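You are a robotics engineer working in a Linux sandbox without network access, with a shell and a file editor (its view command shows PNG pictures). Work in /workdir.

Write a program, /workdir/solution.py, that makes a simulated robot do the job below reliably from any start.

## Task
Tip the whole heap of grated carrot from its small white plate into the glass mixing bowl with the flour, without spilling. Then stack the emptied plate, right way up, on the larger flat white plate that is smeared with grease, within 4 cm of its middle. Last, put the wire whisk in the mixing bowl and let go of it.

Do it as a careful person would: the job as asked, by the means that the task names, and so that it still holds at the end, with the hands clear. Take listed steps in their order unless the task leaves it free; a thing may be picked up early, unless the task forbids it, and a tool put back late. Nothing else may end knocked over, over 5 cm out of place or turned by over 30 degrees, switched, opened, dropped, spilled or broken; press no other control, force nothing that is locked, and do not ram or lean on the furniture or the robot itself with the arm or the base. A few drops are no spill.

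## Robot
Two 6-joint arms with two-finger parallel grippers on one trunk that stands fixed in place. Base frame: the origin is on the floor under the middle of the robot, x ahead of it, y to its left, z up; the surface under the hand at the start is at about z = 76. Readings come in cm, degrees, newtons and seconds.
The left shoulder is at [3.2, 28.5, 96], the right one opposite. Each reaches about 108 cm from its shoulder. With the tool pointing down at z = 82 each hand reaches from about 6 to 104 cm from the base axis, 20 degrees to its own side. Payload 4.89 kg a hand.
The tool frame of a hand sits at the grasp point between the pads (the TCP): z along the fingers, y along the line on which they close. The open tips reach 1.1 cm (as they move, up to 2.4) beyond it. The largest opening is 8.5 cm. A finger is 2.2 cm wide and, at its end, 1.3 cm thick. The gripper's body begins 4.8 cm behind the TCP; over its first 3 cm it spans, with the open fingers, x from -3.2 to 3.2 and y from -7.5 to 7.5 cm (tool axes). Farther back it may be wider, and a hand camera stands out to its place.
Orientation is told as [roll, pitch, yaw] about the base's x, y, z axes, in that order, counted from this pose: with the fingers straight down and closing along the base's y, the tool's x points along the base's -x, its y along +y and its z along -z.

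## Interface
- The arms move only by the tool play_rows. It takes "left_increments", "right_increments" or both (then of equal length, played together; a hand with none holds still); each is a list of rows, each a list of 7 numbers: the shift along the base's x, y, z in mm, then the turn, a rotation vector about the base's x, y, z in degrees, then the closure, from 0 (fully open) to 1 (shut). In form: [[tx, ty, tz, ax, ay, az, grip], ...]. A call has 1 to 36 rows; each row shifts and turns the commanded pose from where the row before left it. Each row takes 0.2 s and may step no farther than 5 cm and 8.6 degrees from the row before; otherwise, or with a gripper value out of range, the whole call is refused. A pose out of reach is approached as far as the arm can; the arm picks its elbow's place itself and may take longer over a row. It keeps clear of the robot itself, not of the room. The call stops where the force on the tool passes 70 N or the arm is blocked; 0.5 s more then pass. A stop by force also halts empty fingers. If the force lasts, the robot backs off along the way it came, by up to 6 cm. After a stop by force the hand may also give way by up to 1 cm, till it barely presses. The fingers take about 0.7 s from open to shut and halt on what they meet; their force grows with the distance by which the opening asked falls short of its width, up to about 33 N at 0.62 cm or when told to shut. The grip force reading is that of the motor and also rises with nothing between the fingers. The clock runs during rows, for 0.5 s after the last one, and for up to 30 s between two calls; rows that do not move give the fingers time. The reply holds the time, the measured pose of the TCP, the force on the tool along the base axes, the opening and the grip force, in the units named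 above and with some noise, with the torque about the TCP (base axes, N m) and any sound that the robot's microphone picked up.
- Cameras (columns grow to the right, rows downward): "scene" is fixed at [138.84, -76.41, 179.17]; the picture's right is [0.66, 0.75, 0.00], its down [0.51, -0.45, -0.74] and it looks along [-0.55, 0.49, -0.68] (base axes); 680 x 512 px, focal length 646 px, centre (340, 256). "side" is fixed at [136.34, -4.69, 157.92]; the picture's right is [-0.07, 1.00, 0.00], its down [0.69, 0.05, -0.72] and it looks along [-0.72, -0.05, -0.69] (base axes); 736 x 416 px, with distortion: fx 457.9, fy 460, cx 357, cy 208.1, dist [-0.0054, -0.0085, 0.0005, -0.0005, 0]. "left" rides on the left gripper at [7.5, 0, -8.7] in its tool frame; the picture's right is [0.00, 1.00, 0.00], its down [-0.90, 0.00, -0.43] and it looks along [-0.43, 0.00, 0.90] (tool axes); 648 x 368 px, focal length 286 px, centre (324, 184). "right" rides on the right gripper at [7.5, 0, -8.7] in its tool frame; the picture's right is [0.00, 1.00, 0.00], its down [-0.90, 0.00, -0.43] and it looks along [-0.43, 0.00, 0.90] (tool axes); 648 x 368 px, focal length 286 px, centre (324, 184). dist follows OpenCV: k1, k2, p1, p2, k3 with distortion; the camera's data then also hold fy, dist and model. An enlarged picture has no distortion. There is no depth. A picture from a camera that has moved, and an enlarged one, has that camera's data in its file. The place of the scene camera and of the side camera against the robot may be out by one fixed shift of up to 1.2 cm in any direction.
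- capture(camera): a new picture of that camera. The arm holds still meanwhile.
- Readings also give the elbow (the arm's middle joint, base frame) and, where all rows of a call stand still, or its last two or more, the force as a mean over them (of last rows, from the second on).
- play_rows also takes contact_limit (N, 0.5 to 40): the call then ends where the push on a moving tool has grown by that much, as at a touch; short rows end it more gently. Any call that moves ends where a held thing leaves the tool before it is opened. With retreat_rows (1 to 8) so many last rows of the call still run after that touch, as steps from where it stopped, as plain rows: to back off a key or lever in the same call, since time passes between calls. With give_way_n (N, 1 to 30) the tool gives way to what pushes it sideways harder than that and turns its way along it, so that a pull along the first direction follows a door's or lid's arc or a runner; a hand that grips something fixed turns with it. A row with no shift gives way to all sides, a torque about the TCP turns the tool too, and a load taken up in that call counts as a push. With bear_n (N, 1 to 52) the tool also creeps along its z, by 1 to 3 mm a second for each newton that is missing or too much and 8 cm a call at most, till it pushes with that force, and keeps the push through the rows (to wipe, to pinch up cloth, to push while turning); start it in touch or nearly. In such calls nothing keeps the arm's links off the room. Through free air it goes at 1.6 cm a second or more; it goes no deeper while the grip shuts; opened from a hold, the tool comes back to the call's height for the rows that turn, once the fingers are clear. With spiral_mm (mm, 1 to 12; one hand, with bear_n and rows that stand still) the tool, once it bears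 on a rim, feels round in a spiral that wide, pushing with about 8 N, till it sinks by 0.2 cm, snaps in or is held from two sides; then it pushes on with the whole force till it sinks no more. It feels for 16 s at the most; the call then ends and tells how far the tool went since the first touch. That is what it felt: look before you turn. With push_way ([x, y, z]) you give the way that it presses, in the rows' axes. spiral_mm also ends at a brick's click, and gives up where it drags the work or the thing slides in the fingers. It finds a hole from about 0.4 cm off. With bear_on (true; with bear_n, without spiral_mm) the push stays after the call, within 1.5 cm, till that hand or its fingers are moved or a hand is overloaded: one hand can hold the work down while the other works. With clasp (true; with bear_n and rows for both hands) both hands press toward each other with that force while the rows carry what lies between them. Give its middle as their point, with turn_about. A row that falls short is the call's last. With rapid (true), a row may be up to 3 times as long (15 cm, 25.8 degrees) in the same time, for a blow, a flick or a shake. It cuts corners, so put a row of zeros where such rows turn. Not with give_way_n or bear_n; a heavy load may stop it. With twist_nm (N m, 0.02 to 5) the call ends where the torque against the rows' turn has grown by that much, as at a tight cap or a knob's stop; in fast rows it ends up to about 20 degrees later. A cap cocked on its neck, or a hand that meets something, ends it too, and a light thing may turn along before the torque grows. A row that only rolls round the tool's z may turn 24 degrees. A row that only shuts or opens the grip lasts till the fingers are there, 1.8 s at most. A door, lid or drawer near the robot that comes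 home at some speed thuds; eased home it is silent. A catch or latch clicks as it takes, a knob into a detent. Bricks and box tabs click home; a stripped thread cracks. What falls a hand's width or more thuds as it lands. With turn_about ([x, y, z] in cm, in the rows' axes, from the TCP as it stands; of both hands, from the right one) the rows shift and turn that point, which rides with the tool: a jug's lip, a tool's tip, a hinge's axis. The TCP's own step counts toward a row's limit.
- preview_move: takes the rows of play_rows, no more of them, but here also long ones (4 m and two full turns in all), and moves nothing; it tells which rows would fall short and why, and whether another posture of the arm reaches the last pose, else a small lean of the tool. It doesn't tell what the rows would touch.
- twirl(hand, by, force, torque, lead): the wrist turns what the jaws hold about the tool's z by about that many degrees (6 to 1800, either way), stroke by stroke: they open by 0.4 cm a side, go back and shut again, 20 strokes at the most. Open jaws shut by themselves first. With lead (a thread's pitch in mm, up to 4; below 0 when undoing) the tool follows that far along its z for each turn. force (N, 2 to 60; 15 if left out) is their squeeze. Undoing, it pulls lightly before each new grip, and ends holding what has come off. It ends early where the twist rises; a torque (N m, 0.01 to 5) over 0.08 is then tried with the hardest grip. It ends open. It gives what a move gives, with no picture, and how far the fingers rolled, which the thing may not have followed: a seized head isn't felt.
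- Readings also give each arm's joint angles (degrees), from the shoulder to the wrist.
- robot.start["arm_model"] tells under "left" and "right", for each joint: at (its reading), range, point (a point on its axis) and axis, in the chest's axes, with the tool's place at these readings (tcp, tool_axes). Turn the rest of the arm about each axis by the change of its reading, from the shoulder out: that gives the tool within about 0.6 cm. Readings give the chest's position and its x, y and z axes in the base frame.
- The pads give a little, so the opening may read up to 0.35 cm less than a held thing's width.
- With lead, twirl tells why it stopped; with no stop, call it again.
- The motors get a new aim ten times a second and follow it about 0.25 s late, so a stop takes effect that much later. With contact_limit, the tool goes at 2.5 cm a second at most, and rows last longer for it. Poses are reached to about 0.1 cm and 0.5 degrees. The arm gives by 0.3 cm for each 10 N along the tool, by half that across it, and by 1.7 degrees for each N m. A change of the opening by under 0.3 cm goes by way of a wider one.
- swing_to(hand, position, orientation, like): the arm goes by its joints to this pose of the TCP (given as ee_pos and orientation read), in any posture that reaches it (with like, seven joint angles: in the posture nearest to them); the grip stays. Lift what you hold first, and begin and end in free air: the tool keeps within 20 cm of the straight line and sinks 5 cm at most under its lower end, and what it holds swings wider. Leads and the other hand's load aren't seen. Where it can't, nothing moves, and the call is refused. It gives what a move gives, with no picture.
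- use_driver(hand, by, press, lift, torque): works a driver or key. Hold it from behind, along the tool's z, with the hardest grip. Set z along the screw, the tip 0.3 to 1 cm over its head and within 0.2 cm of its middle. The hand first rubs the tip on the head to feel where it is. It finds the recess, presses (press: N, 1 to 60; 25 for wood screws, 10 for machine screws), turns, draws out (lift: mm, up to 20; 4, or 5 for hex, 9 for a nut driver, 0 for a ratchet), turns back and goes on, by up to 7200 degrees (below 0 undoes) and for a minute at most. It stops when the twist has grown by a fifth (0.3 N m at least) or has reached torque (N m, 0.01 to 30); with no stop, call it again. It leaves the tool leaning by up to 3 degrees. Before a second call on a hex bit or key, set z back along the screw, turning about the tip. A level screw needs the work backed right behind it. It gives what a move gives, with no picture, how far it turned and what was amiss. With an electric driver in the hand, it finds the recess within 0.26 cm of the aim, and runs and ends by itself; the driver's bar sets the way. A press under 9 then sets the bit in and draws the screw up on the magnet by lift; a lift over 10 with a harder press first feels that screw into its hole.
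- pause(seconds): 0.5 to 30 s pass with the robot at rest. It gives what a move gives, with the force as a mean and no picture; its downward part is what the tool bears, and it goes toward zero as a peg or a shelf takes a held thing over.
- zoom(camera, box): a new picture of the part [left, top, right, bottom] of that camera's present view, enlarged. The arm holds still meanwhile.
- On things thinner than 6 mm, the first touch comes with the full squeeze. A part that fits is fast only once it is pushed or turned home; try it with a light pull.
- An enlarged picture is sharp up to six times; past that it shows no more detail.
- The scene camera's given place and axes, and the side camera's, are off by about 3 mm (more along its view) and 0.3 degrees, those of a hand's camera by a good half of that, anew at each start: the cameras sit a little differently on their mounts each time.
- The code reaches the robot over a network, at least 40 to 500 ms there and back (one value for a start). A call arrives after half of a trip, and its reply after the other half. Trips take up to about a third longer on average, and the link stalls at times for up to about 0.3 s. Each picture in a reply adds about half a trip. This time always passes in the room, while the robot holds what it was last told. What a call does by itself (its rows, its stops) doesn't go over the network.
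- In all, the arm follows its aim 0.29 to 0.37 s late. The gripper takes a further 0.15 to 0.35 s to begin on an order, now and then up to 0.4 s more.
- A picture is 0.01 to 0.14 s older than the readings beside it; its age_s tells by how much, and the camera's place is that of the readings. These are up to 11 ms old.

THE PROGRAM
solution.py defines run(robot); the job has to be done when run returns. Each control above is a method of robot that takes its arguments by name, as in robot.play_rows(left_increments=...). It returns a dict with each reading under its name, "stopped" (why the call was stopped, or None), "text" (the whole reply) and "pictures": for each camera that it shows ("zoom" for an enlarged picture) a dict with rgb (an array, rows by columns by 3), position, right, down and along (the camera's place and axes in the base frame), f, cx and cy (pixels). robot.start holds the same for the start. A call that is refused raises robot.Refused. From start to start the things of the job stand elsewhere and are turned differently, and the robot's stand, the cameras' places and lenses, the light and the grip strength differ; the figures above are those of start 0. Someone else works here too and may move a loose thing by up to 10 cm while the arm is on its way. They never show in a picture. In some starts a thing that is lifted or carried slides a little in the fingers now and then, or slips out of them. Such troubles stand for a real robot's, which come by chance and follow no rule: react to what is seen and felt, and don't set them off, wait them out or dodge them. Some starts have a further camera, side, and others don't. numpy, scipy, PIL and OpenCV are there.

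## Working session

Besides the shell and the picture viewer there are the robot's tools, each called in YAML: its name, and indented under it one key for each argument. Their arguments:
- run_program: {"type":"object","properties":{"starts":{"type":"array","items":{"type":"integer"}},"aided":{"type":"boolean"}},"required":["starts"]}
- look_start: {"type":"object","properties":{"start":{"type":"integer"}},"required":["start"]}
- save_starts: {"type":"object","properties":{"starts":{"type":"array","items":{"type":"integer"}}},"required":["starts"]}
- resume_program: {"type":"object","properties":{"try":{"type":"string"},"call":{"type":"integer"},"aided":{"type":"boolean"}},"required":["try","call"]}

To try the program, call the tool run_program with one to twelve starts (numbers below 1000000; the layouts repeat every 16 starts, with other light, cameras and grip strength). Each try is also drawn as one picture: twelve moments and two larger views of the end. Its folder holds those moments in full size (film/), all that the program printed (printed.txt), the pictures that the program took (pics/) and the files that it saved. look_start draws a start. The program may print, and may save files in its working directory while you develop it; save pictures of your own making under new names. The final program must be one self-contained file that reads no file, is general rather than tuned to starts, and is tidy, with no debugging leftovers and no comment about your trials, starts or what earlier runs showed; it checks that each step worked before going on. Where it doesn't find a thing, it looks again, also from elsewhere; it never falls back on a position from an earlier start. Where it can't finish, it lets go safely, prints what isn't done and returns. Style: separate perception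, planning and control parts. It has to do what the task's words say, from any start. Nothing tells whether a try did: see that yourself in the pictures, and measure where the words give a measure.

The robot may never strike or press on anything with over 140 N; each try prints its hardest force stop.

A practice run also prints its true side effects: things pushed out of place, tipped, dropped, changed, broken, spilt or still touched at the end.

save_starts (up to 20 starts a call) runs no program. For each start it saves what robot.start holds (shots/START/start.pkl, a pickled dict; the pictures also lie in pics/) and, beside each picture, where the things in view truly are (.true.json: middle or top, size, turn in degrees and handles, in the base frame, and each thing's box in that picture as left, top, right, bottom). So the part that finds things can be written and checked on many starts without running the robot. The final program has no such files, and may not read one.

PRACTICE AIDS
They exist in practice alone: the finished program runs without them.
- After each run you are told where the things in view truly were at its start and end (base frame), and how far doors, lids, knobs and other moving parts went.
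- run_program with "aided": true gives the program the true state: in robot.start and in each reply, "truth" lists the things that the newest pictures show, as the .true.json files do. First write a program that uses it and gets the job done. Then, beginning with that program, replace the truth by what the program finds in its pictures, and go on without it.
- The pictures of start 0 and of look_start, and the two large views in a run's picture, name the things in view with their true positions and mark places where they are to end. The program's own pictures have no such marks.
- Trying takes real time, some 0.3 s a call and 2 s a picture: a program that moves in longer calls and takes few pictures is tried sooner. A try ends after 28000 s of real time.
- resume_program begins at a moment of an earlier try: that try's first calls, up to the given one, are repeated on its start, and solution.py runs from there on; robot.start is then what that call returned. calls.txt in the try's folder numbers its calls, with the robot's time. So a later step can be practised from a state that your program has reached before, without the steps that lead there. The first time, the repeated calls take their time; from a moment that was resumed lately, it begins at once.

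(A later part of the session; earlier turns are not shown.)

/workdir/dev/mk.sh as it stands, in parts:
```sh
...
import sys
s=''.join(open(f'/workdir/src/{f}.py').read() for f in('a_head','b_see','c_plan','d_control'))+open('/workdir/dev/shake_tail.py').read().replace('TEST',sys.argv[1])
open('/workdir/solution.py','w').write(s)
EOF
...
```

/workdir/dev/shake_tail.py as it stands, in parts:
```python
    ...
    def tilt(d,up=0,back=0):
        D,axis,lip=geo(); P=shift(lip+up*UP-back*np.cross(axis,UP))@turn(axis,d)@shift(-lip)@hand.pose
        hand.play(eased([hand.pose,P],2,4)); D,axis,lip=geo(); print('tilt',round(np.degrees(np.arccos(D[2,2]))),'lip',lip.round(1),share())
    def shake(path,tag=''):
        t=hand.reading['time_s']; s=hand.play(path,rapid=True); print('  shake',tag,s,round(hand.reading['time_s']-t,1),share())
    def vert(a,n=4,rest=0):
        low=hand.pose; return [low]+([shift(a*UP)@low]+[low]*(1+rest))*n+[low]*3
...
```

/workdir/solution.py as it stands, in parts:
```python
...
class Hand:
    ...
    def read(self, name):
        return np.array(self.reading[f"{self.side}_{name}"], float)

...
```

```bash
cd /workdir && ls -d runs/0{17,18,19,20,21,23,24,25,27}_* 2>/dev/null | tr '\n' ' '; for d in $(ls -d runs/*/ ); do if grep -q "  shake" $d/printed.txt 2>/dev/null; then echo "== $d"; tail -n 3 $d/solution.py | cut -c1-400; cat $d/printed.txt | cut -c1-100 | head -24; fi; done
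```

```text
runs/017_start6 runs/018_start6 runs/019_start6 runs/020_start6 runs/021_start6 runs/023_start27 runs/024_start23 runs/025_start21 runs/027_start26 == runs/024_start23/
        low=hand.pose; return [low]+([shift(a*UP)@low]+[low]*(1+rest))*n+[low]*3
    tilt(0)
    for k in range(8): shake(vert(14.9))
tilt 123 lip [91.7  6.2 85.2] 0.0162
  shake  None 3.0 0.0086
  shake  None 3.1 0.0049
  shake  None 3.1 0.0014
  shake  None 3.1 0.0013
  shake  None 3.1 0.0008
  shake  None 3.0 0.0013
  shake  None 3.1 0.0021
  shake  None 3.1 0.0034
== runs/025_start21/
    for k in range(4): shake(vert(14.9))
    tilt(25,2,2)
    for k in range(4): shake(vert(14.9))
tilt 121 lip [91.4  1.3 84.9] 0.0044
  shake  None 3.2 0.0033
  shake  None 3.2 0.0001
  shake  None 3.1 0.0006
  shake  None 3.2 0.0008
tilt 146 lip [90.5  3.  87. ] 0.001
  shake  None 3.1 0.0005
  shake  None 3.2 0.0006
  shake  None 3.1 0.0002
  shake  None 3.1 0.001
```

```bash
cd /workdir && cp solution.py old/solution_24of24.py && cp src/* old/src3/ && python3 - <<'EOF'
t=open('dev/shake_tail.py').read().replace('TEST','''for k in range(3): shake(vert(14.5))
    tilt(20,2,2)
    for k in range(3): shake(vert(14.5))
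    tilt(20,2,2)
    for k in range(3): shake(vert(14.5))''')
open('solution.py','w').write(open('old/solution_24of24.py').read()+t)
EOF
```

```text
(no output)
```

resume_program:
  try: "030_start234573"
  call: 56

```text
start 234573: the program ran to its end; ended at 195 s after 24 calls; force stops 0; side effects: carrot plate tipped; carrot plate is still touched; picture: runs/031_start234573/film.png
truly, at the start (base frame, cm): plate middle [90.9, -21.8, 77.6], turned -90.0 degrees; glass mixing bowl middle [93.3, -2.5, 80.5], turned -90.0 degrees; used side plate middle [52.3, -20.2, 77.0], turned 152.0 degrees; whisk middle [79.4, 16.2, 77.9], turned -11.0 degrees; cereal bowl middle [74.5, -38.5, 79.4], turned -90.0 degrees
truly, at the end (base frame, cm): plate middle [93.1, -2.3, 95.2], turned 145.0 degrees; glass mixing bowl middle [93.3, -2.5, 80.5], turned -90.0 degrees; used side plate middle [52.3, -20.2, 77.0], turned 152.0 degrees; whisk middle [79.4, 16.2, 77.9], turned -11.0 degrees; mug middle [78.8, -9.0, 80.4], turned 134.0 degrees; bottle cap middle [105.2, -13.9, 97.0], turned -90.0 degrees; egg middle [80.4, 2.1, 78.3], turned -87.0 degrees; oil bottle middle [105.2, -13.9, 86.8], turned -90.0 degrees; measuring spoon middle [79.6, 9.7, 77.1], turned 131.0 degrees; striped place mat middle [79.5, 16.3, 76.1], turned -90.0 degrees; striped place mat middle [111.2, -27.2, 76.1], turned -3.0 degrees; cereal bowl middle [74.5, -38.5, 79.4], turned -90.0 degrees; striped place mat middle [113.0, 11.6, 76.1], turned -90.0 degrees; tub lid middle [93.7, 38.8, 81.6], turned -90.0 degrees; baking powder packet middle [86.8, 32.7, 77.1], turned -89.0 degrees; margarine tub middle [93.7, 38.8, 78.8], turned -90.0 degrees
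tilt 122 lip [91.6  0.8 87.6] 0.0114
  shake  None 3.2 0.0
  shake  None 3.2 0.0
  shake  None 3.2 0.0
tilt 142 lip [90.4  2.8 89.8] 0.0
  shake  None 3.2 0.0
  shake  None 3.2 0.0
  shake  None 3.2 0.0
tilt 162 lip [89.4  4.5 91.8] 0.0
  shake  None 3.2 0.0
  shake  None 3.2 0.0
  shake  None 3.2 0.0
```

```bash
cd /workdir && cp old/solution_24of24.py solution.py && python3 - <<'EOF'
import cv2,glob,numpy as np
fs=sorted(glob.glob('/workdir/runs/031_start234573/pics/*right.png')); print([f.split('/')[-1] for f in fs])
old=['/workdir/runs/030_start234573/pics/%s_right.png'%n for n in('060','063','067','071')]
a=[cv2.putText(cv2.resize(cv2.imread(f)[0:330,300:560],None,fx=1.0,fy=1.0),f.split('/')[-3][:3]+' '+f.split('/')[-1][:3],(5,20),0,0.6,(0,0,255),2) for f in old+fs[-12:]]
a+=[0*a[0]]*(-len(a)%6)
cv2.imwrite('tmp/a.png',np.vstack([np.hstack(a[i:i+6]) for i in range(0,len(a),6)]))
EOF
```

```text
['075_right.png', '077_right.png', '079_right.png', '082_right.png', '084_right.png', '086_right.png', '089_right.png', '091_right.png', '093_right.png', '095_right.png', '098_right.png', '100_right.png']
```

View /workdir/tmp/a.png

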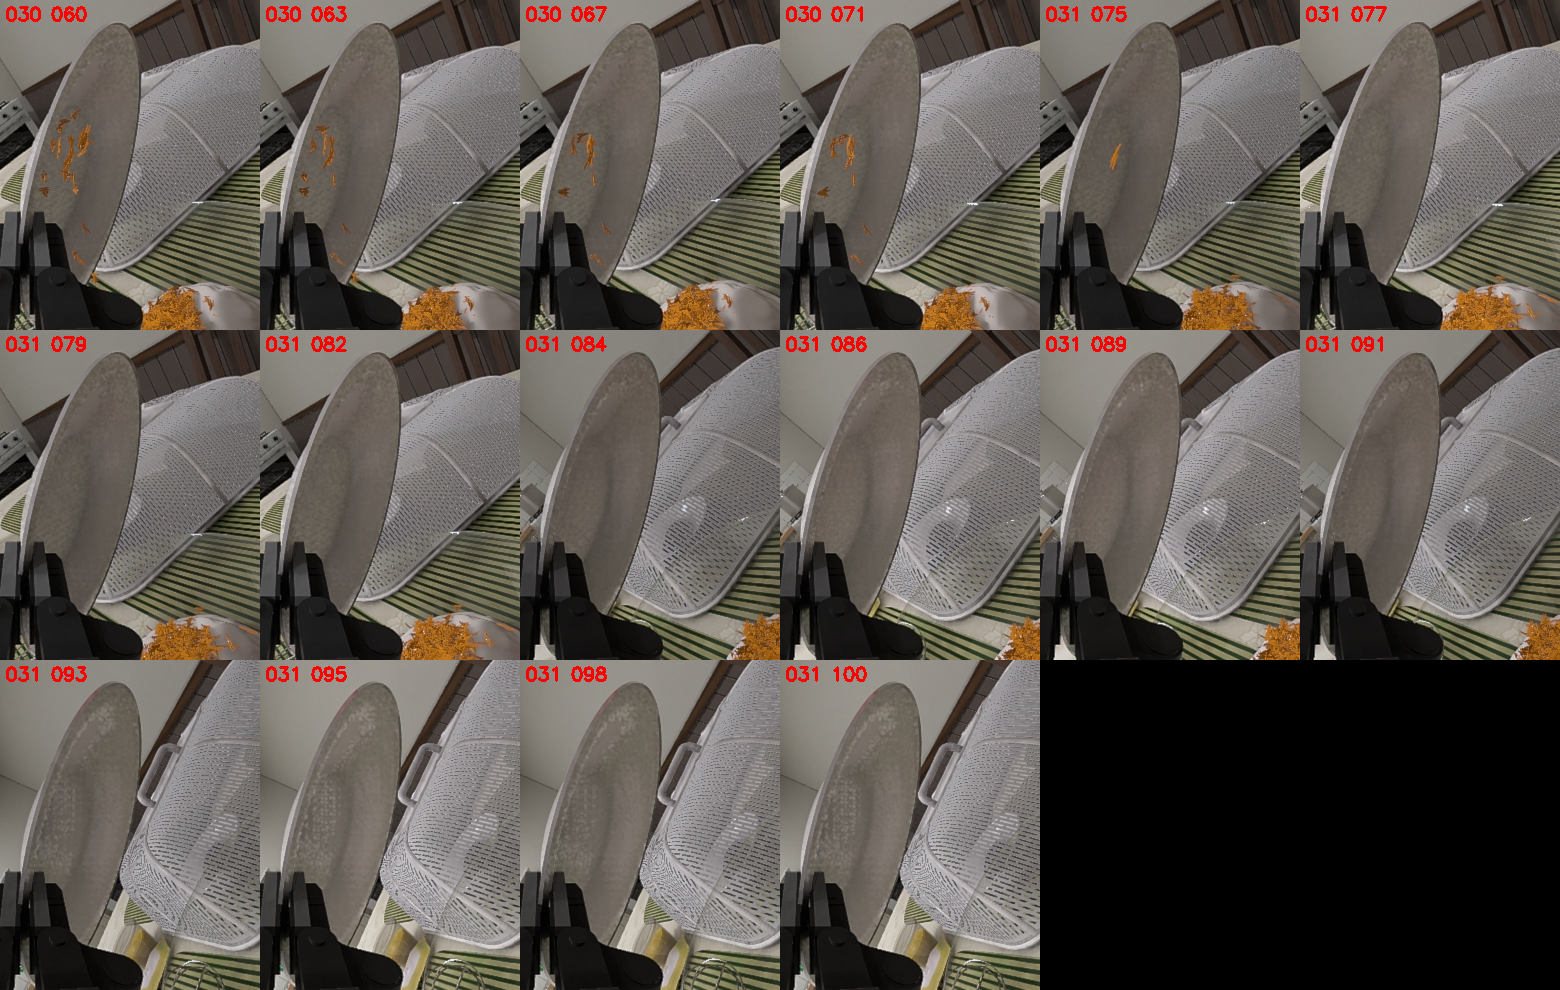

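```bash
cd /workdir && cat > dev/ab.sh <<'EOF'
#!/bin/bash
python3 - "$1" <<'PY'
import sys
t=open('/workdir/dev/shake_tail.py').read().replace('TEST',sys.argv[1])
open('/workdir/solution.py','w').write(open('/workdir/old/solution_24of24.py').read()+t)
PY
EOF
chmod +x dev/ab.sh; dev/ab.sh "for a in (9,14.5,14.5,14.5,14.5): shake(vert(a))"; for s in 8003 8007 8009; do grep -n "" runs/029_start$s/calls.txt | sed -n 42,49p | cut -d: -f2 | tr '\n' ';'; echo; done
```

```text
42 122.9 s zoom;43 127.7 s play_rows;44 132.1 s play_rows;45 134.2 s play_rows;46 134.3 s capture;47 134.4 s zoom;48 142.0 s play_rows;49 142.1 s capture;
42 123.3 s zoom;43 128.3 s play_rows;44 133.1 s play_rows;45 135.2 s play_rows;46 135.2 s capture;47 135.3 s zoom;48 140.9 s play_rows;49 141.0 s capture;
42 118.6 s zoom;43 123.8 s play_rows;44 128.5 s play_rows;45 130.5 s play_rows;46 130.6 s capture;47 130.7 s zoom;48 137.7 s play_rows;49 137.7 s capture;
```

resume_program:
  try: "030_start234573"
  call: 45

```text
start 234573: the program ran to its end; ended at 154 s after 12 calls; force stops 0; side effects: carrot plate tipped; carrot plate is still touched; picture: runs/032_start234573/film.png
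truly, at the start (base frame, cm): plate middle [90.9, -21.8, 77.6], turned -90.0 degrees; glass mixing bowl middle [93.3, -2.5, 80.5], turned -90.0 degrees; used side plate middle [52.3, -20.2, 77.0], turned 152.0 degrees; whisk middle [79.4, 16.2, 77.9], turned -11.0 degrees; cereal bowl middle [74.5, -38.5, 79.4], turned -90.0 degrees
truly, at the end (base frame, cm): plate middle [93.5, -2.3, 95.4], turned 159.0 degrees; glass mixing bowl middle [93.3, -2.5, 80.5], turned -90.0 degrees; used side plate middle [52.3, -20.2, 77.0], turned 152.0 degrees; whisk middle [79.4, 16.2, 77.9], turned -11.0 degrees; mug middle [78.8, -9.0, 80.4], turned 134.0 degrees; bottle cap middle [105.2, -13.9, 97.0], turned -90.0 degrees; egg middle [80.4, 2.1, 78.3], turned -86.0 degrees; oil bottle middle [105.2, -13.9, 86.8], turned -90.0 degrees; measuring spoon middle [79.6, 9.7, 77.1], turned 131.0 degrees; striped place mat middle [79.5, 16.3, 76.1], turned -90.0 degrees; striped place mat middle [111.2, -27.2, 76.1], turned -3.0 degrees; cereal bowl middle [74.5, -38.5, 79.4], turned -90.0 degrees; striped place mat middle [113.0, 11.6, 76.1], turned -90.0 degrees; tub lid middle [93.7, 38.8, 81.6], turned -90.0 degrees; baking powder packet middle [86.8, 32.7, 77.1], turned -89.0 degrees; margarine tub middle [93.7, 38.8, 78.8], turned -90.0 degrees
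tilt 122 lip [91.3  1.  87.8] 0.0296
  shake  None 3.3 0.0241
  shake  None 3.2 0.0059
  shake  None 3.1 0.0058
  shake  None 3.2 0.006
  shake  None 3.2 0.006
```

```bash
cd /workdir && dev/ab.sh "tilt(23,0,2)
    for a in (9,14.5,14.5,14.5,14.5): shake(vert(a))"
```

```text
(no output)
```

resume_program:
  try: "030_start234573"
  call: 45

```text
start 234573: the program ran to its end; ended at 157 s after 14 calls; force stops 0; side effects: carrot plate tipped; carrot plate is still touched; picture: runs/033_start234573/film.png
truly, at the start (base frame, cm): plate middle [90.9, -21.8, 77.6], turned -90.0 degrees; glass mixing bowl middle [93.3, -2.5, 80.5], turned -90.0 degrees; used side plate middle [52.3, -20.2, 77.0], turned 152.0 degrees; whisk middle [79.4, 16.2, 77.9], turned -11.0 degrees; cereal bowl middle [74.5, -38.5, 79.4], turned -90.0 degrees
truly, at the end (base frame, cm): plate middle [93.6, -3.1, 93.3], turned 148.0 degrees; glass mixing bowl middle [93.3, -2.5, 80.5], turned -90.0 degrees; used side plate middle [52.3, -20.2, 77.0], turned 152.0 degrees; whisk middle [79.4, 16.2, 77.9], turned -11.0 degrees; mug middle [78.8, -9.0, 80.4], turned 134.0 degrees; bottle cap middle [105.2, -13.9, 97.0], turned -90.0 degrees; oil bottle middle [105.2, -13.9, 86.8], turned -90.0 degrees; egg middle [80.4, 2.1, 78.3], turned -87.0 degrees; measuring spoon middle [79.6, 9.7, 77.1], turned 131.0 degrees; striped place mat middle [79.5, 16.3, 76.1], turned -90.0 degrees; striped place mat middle [111.2, -27.2, 76.1], turned -3.0 degrees; cereal bowl middle [74.5, -38.5, 79.4], turned -90.0 degrees; striped place mat middle [113.0, 11.6, 76.1], turned -90.0 degrees; tub lid middle [93.7, 38.8, 81.6], turned -90.0 degrees; baking powder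 packet middle [86.8, 32.7, 77.1], turned -89.0 degrees; margarine tub middle [93.7, 38.8, 78.8], turned -90.0 degrees
tilt 122 lip [91.3  1.  87.8] 0.0309
tilt 145 lip [90.4  2.8 87.9] 0.0299
  shake  None 3.2 0.0242
  shake  None 3.2 0.0
  shake  None 3.1 0.0
  shake  None 3.2 0.0
  shake  None 3.2 0.0
```

```bash
cd /workdir && dev/ab.sh "tilt(43,0,4)
    for a in (9,14.5,14.5,14.5,14.5): shake(vert(a))"
```

```text
(no output)
```

resume_program:
  try: "030_start234573"
  call: 45

```text
start 234573: the program ran to its end; ended at 157 s after 14 calls; force stops 0; side effects: carrot plate tipped; carrot plate is still touched; picture: runs/034_start234573/film.png
truly, at the start (base frame, cm): plate middle [90.9, -21.8, 77.6], turned -90.0 degrees; glass mixing bowl middle [93.3, -2.5, 80.5], turned -90.0 degrees; used side plate middle [52.3, -20.2, 77.0], turned 152.0 degrees; whisk middle [79.4, 16.2, 77.9], turned -11.0 degrees; cereal bowl middle [74.5, -38.5, 79.4], turned -90.0 degrees
truly, at the end (base frame, cm): plate middle [93.5, -2.7, 92.4], turned 145.0 degrees; glass mixing bowl middle [93.2, -2.3, 80.5], turned -93.0 degrees; used side plate middle [52.3, -20.2, 77.0], turned 152.0 degrees; whisk middle [79.8, 17.0, 77.9], turned -13.0 degrees; mug middle [78.3, -7.7, 80.4], turned 133.0 degrees; bottle cap middle [105.2, -13.9, 97.0], turned -90.0 degrees; egg middle [80.5, 2.7, 78.3], turned -88.0 degrees; oil bottle middle [105.2, -13.9, 86.8], turned -90.0 degrees; measuring spoon middle [79.8, 10.5, 77.1], turned 130.0 degrees; striped place mat middle [80.0, 17.1, 76.1], turned -92.0 degrees; striped place mat middle [111.2, -27.2, 76.1], turned -3.0 degrees; striped place mat middle [113.0, 11.6, 76.1], turned -90.0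 degrees; cereal bowl middle [75.4, -40.5, 79.4], turned -91.0 degrees; tub lid middle [93.7, 38.8, 81.6], turned -90.0 degrees; baking powder packet middle [87.4, 33.2, 77.1], turned -90.0 degrees; saucer middle [108.9, 25.2, 77.5], turned -90.0 degrees
tilt 122 lip [91.3  1.  87.8] 0.0309
tilt 162 lip [88.9  4.1 89.2] 0.0093
  shake  None 3.1 0.0
  shake  None 3.2 0.0
  shake  None 3.2 0.0
  shake  None 3.2 0.0
  shake  None 3.2 0.0
```

```bash
cd /workdir && cp old/solution_24of24.py solution.py && python3 - <<'EOF'
import cv2,glob,numpy as np
rows=[]
for r in ('032','033','034'):
    fs=sorted(glob.glob(f'/workdir/runs/{r}_start234573/pics/*right.png'))[-6:]
    a=[cv2.putText(cv2.imread(f)[0:300,300:500].copy(),r+' '+f.split('/')[-1][:3],(5,20),0,0.6,(0,0,255),2) for f in fs]
    e=cv2.imread(sorted(glob.glob(f'/workdir/runs/{r}_start234573/film/*.png'))[-1]); 
    h,w=e.shape[:2]; e=cv2.resize(e[int(h*.15):int(h*.95),int(w*.1):int(w*.9)],(420,300))
    rows.append(np.hstack(a+[e]))
cv2.imwrite('tmp/a.png',np.vstack(rows))
EOF
```

```text
(no output)
```

View /workdir/tmp/a.png

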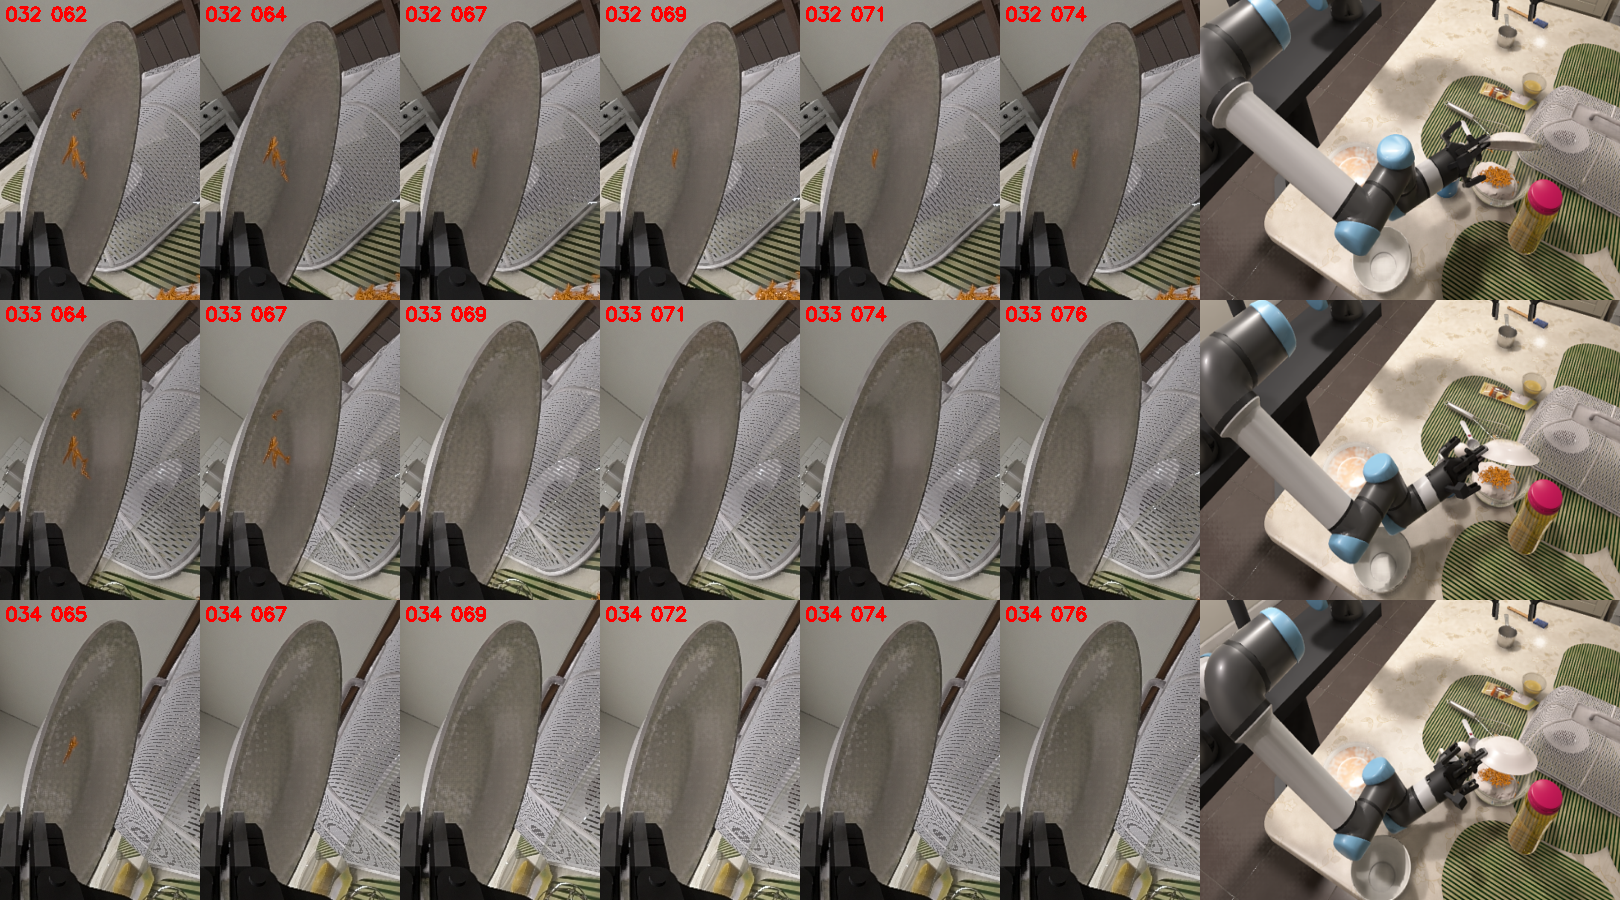

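```bash
cd /workdir && dev/ab.sh "for a in (9,14.5,14.5,14.5): shake(vert(a))
    tilt(30,5,3)
    for a in (14.5,14.5,14.5): shake(vert(a))"
```

```text
(no output)
```

resume_program:
  try: "029_start8003"
  call: 45

```text
start 8003: the program ran to its end; ended at 160 s after 18 calls; force stops 0; side effects: carrot plate tipped; carrot plate is still touched; picture: runs/035_start8003/film.png
truly, at the start (base frame, cm): plate middle [90.9, -21.8, 77.6], turned -90.0 degrees; glass mixing bowl middle [93.3, -2.5, 80.5], turned -90.0 degrees; used side plate middle [50.5, -17.3, 77.0], turned 15.0 degrees; whisk middle [79.4, 16.2, 77.9], turned -11.0 degrees; cereal bowl middle [74.5, -38.5, 79.4], turned -90.0 degrees
truly, at the end (base frame, cm): plate middle [93.4, -2.6, 97.7], turned 149.0 degrees; glass mixing bowl middle [93.3, -2.5, 80.5], turned -90.0 degrees; used side plate middle [50.5, -17.3, 77.0], turned 15.0 degrees; whisk middle [79.4, 16.2, 77.9], turned -11.0 degrees; bottle cap middle [105.2, -13.9, 97.0], turned -90.0 degrees; mug middle [78.8, -9.0, 80.4], turned 134.0 degrees; oil bottle middle [105.2, -13.9, 86.8], turned -90.0 degrees; egg middle [80.4, 2.1, 78.3], turned -87.0 degrees; measuring spoon middle [79.6, 9.7, 77.1], turned 131.0 degrees; striped place mat middle [79.5, 16.3, 76.1], turned -90.0 degrees; striped place mat middle [111.2, -27.2, 76.1], turned -3.0 degrees; cereal bowl middle [74.5, -38.5, 79.4], turned -90.0 degrees; striped place mat middle [113.0, 11.6, 76.1], turned -90.0 degrees; tub lid middle [93.7, 38.8, 81.6], turned -90.0 degrees; baking powder packet middle [86.8, 32.7, 77.1], turned -89.0 degrees; margarine tub middle [93.7, 38.8, 78.8], turned -90.0 degrees
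tilt 122 lip [90.5  0.3 88.2] 0.0442
  shake  None 3.1 0.0317
  shake  None 3.1 0.0276
  shake  None 3.0 0.0269
  shake  None 3.1 0.0234
tilt 152 lip [88.9  2.8 93.2] 0.0232
  shake  None 3.1 0.0191
  shake  None 3.1 0.0191
  shake  None 3.0 0.0176
```

resume_program:
  try: "029_start8007"
  call: 45

```text
start 8007: the program ran to its end; ended at 160 s after 18 calls; force stops 0; side effects: carrot plate tipped; carrot plate is still touched; picture: runs/036_start8007/film.png
truly, at the start (base frame, cm): plate middle [90.9, -16.8, 77.6], turned -90.0 degrees; glass mixing bowl middle [93.3, 2.5, 80.5], turned -90.0 degrees; used side plate middle [48.1, -9.4, 77.0], turned -165.0 degrees; whisk middle [79.4, 21.2, 77.9], turned -11.0 degrees; striped place mat middle [79.6, 21.3, 76.1], turned -90.0 degrees
truly, at the end (base frame, cm): plate middle [94.1, 2.4, 97.8], turned 136.0 degrees; glass mixing bowl middle [93.3, 2.5, 80.5], turned -90.0 degrees; used side plate middle [48.1, -9.4, 77.0], turned -165.0 degrees; whisk middle [79.4, 21.2, 77.9], turned -11.0 degrees; bottle cap middle [105.2, -8.9, 97.0], turned -90.0 degrees; mug middle [78.8, -4.0, 80.4], turned 134.0 degrees; egg middle [80.4, 7.1, 78.3], turned -87.0 degrees; oil bottle middle [105.2, -8.9, 86.8], turned -90.0 degrees; measuring spoon middle [79.6, 14.7, 77.1], turned 131.0 degrees; striped place mat middle [79.5, 21.3, 76.1], turned -90.0 degrees; striped place mat middle [111.2, -22.2, 76.1], turned -3.0 degrees; striped place mat middle [113.0, 16.6, 76.1], turned -90.0 degrees; cereal bowl middle [74.5, -33.5, 79.4], turned -90.0 degrees; tub lid middle [93.7, 43.8, 81.6], turned -90.0 degrees; baking powder packet middle [86.8, 37.7, 77.1], turned -89.0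 degrees; margarine tub middle [93.7, 43.8, 78.8], turned -90.0 degrees
tilt 122 lip [92.5  6.2 87.9] 0.0624
  shake  None 3.0 0.0348
  shake  None 2.9 0.0308
  shake  None 3.0 0.0295
  shake  None 3.0 0.0295
tilt 152 lip [91.6  9.1 93. ] 0.0275
  shake  None 3.0 0.0157
  shake  None 2.9 0.0158
  shake  None 3.0 0.0152
```

resume_program:
  try: "029_start8009"
  call: 45

```text
start 8009: the program ran to its end; ended at 156 s after 18 calls; force stops 0; side effects: carrot plate tipped; carrot plate is still touched; picture: runs/037_start8009/film.png
truly, at the start (base frame, cm): plate middle [90.9, -16.8, 77.6], turned -90.0 degrees; glass mixing bowl middle [93.3, 2.5, 80.5], turned -90.0 degrees; used side plate middle [51.2, 3.6, 77.0], turned 80.0 degrees; whisk middle [79.4, 21.2, 77.9], turned -11.0 degrees
truly, at the end (base frame, cm): plate middle [93.2, 1.9, 97.3], turned 135.0 degrees; glass mixing bowl middle [93.3, 2.5, 80.5], turned -90.0 degrees; used side plate middle [51.2, 3.6, 77.0], turned 80.0 degrees; whisk middle [79.4, 21.2, 77.9], turned -11.0 degrees; mug middle [78.8, -4.0, 80.4], turned 134.0 degrees; bottle cap middle [105.2, -8.9, 97.0], turned -90.0 degrees; egg middle [80.4, 7.1, 78.3], turned -87.0 degrees; oil bottle middle [105.2, -8.9, 86.8], turned -90.0 degrees; measuring spoon middle [79.6, 14.7, 77.1], turned 131.0 degrees; striped place mat middle [79.5, 21.3, 76.1], turned -90.0 degrees; cereal bowl middle [74.5, -33.5, 79.4], turned -90.0 degrees; striped place mat middle [111.2, -22.2, 76.1], turned -3.0 degrees; striped place mat middle [113.0, 16.6, 76.1], turned -90.0 degrees; tub lid middle [93.7, 43.8, 81.6], turned -90.0 degrees; baking powder packet middle [86.8, 37.7, 77.1], turned -89.0 degrees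; margarine tub middle [93.7, 43.8, 78.8], turned -90.0 degrees
tilt 121 lip [92.4  6.2 87.8] 0.0325
  shake  None 3.0 0.0248
  shake  None 2.9 0.0234
  shake  None 3.0 0.024
  shake  None 3.0 0.0218
tilt 151 lip [91.6  9.1 93. ] 0.0193
  shake  None 3.0 0.0
  shake  None 3.0 0.0
  shake  None 3.0 0.0
```

```bash
cd /workdir && cp old/solution_24of24.py solution.py
```

```text
(no output)
```

```bash
cd /workdir && dev/ab.sh "tilt(45,9,2)
    for a in (9,14.5,14.5): shake(vert(a))
    low=hand.pose; mid,top=shift(14.5*UP)@low,shift(29*UP)@low
    for k in range(3): shake([low]+[mid,top,mid,low]*3+[low]*3,'long')"
```

```text
(no output)
```

resume_program:
  try: "029_start8003"
  call: 45

```text
start 8003: the program ran to its end; ended at 160 s after 16 calls; force stops 0; side effects: carrot plate tipped; carrot plate is still touched; picture: runs/038_start8003/film.png
truly, at the start (base frame, cm): plate middle [90.9, -21.8, 77.6], turned -90.0 degrees; glass mixing bowl middle [93.3, -2.5, 80.5], turned -90.0 degrees; used side plate middle [50.5, -17.3, 77.0], turned 15.0 degrees; whisk middle [79.4, 16.2, 77.9], turned -11.0 degrees; cereal bowl middle [74.5, -38.5, 79.4], turned -90.0 degrees
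truly, at the end (base frame, cm): plate middle [94.3, -4.1, 99.8], turned 147.0 degrees; glass mixing bowl middle [93.3, -2.5, 80.5], turned -90.0 degrees; used side plate middle [50.5, -17.3, 77.0], turned 15.0 degrees; whisk middle [79.4, 16.2, 77.9], turned -11.0 degrees; bottle cap middle [105.2, -13.9, 97.0], turned -90.0 degrees; mug middle [78.8, -9.0, 80.4], turned 134.0 degrees; oil bottle middle [105.2, -13.9, 86.8], turned -90.0 degrees; egg middle [80.4, 2.1, 78.3], turned -87.0 degrees; measuring spoon middle [79.6, 9.7, 77.1], turned 131.0 degrees; striped place mat middle [79.5, 16.3, 76.1], turned -90.0 degrees; striped place mat middle [111.2, -27.2, 76.1], turned -3.0 degrees; cereal bowl middle [74.5, -38.5, 79.4], turned -90.0 degrees; striped place mat middle [113.0, 11.6, 76.1], turned -90.0 degrees; tub lid middle [93.7, 38.8, 81.6], turned -90.0 degrees; baking powder packet middle [86.8, 32.7, 77.1], turned -89.0 degrees; margarine tub middle [93.7, 38.8, 78.8], turned -90.0 degrees
tilt 122 lip [90.5  0.3 88.2] 0.045
tilt 167 lip [90.   2.4 97.2] 0.0316
  shake  None 3.1 0.0371
  shake  None 3.0 0.0172
  shake  None 3.1 0.0086
  shake long None 3.9 0.0105
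  shake long None 3.9 0.0077
  shake long None 3.9 0.0102
```

resume_program:
  try: "029_start8007"
  call: 45

```text
start 8007: the program ran to its end; ended at 161 s after 16 calls; force stops 0; side effects: carrot plate tipped; carrot plate is still touched; picture: runs/039_start8007/film.png
truly, at the start (base frame, cm): plate middle [90.9, -16.8, 77.6], turned -90.0 degrees; glass mixing bowl middle [93.3, 2.5, 80.5], turned -90.0 degrees; used side plate middle [48.1, -9.4, 77.0], turned -165.0 degrees; whisk middle [79.4, 21.2, 77.9], turned -11.0 degrees; striped place mat middle [79.6, 21.3, 76.1], turned -90.0 degrees
truly, at the end (base frame, cm): plate middle [94.8, 0.1, 100.3], turned 134.0 degrees; glass mixing bowl middle [93.3, 2.5, 80.5], turned -90.0 degrees; used side plate middle [48.1, -9.4, 77.0], turned -165.0 degrees; whisk middle [79.4, 21.2, 77.9], turned -11.0 degrees; bottle cap middle [105.2, -8.9, 97.0], turned -90.0 degrees; mug middle [78.8, -4.0, 80.4], turned 134.0 degrees; oil bottle middle [105.2, -8.9, 86.8], turned -90.0 degrees; egg middle [80.4, 7.1, 78.3], turned -87.0 degrees; measuring spoon middle [79.6, 14.7, 77.1], turned 131.0 degrees; striped place mat middle [79.5, 21.3, 76.1], turned -90.0 degrees; striped place mat middle [111.2, -22.2, 76.1], turned -3.0 degrees; cereal bowl middle [74.5, -33.5, 79.4], turned -90.0 degrees; tub lid middle [93.7, 43.8, 81.6], turned -90.0 degrees; striped place mat middle [113.0, 16.6, 76.1], turned -90.0 degrees; baking powder packet middle [86.8, 37.7, 77.1], turned -89.0 degrees; margarine tub middle [93.7, 43.8, 78.8], turned -90.0 degrees
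tilt 122 lip [92.5  6.2 87.9] 0.0626
tilt 166 lip [92.   8.2 96.9] 0.0376
  shake  None 3.0 0.0108
  shake  None 3.0 0.0049
  shake  None 2.9 0.0058
  shake long None 3.8 0.0062
  shake long None 3.9 0.0061
  shake long None 3.9 0.0059
```

```bash
cd /workdir && cp old/solution_24of24.py solution.py
```

```text
(no output)
```

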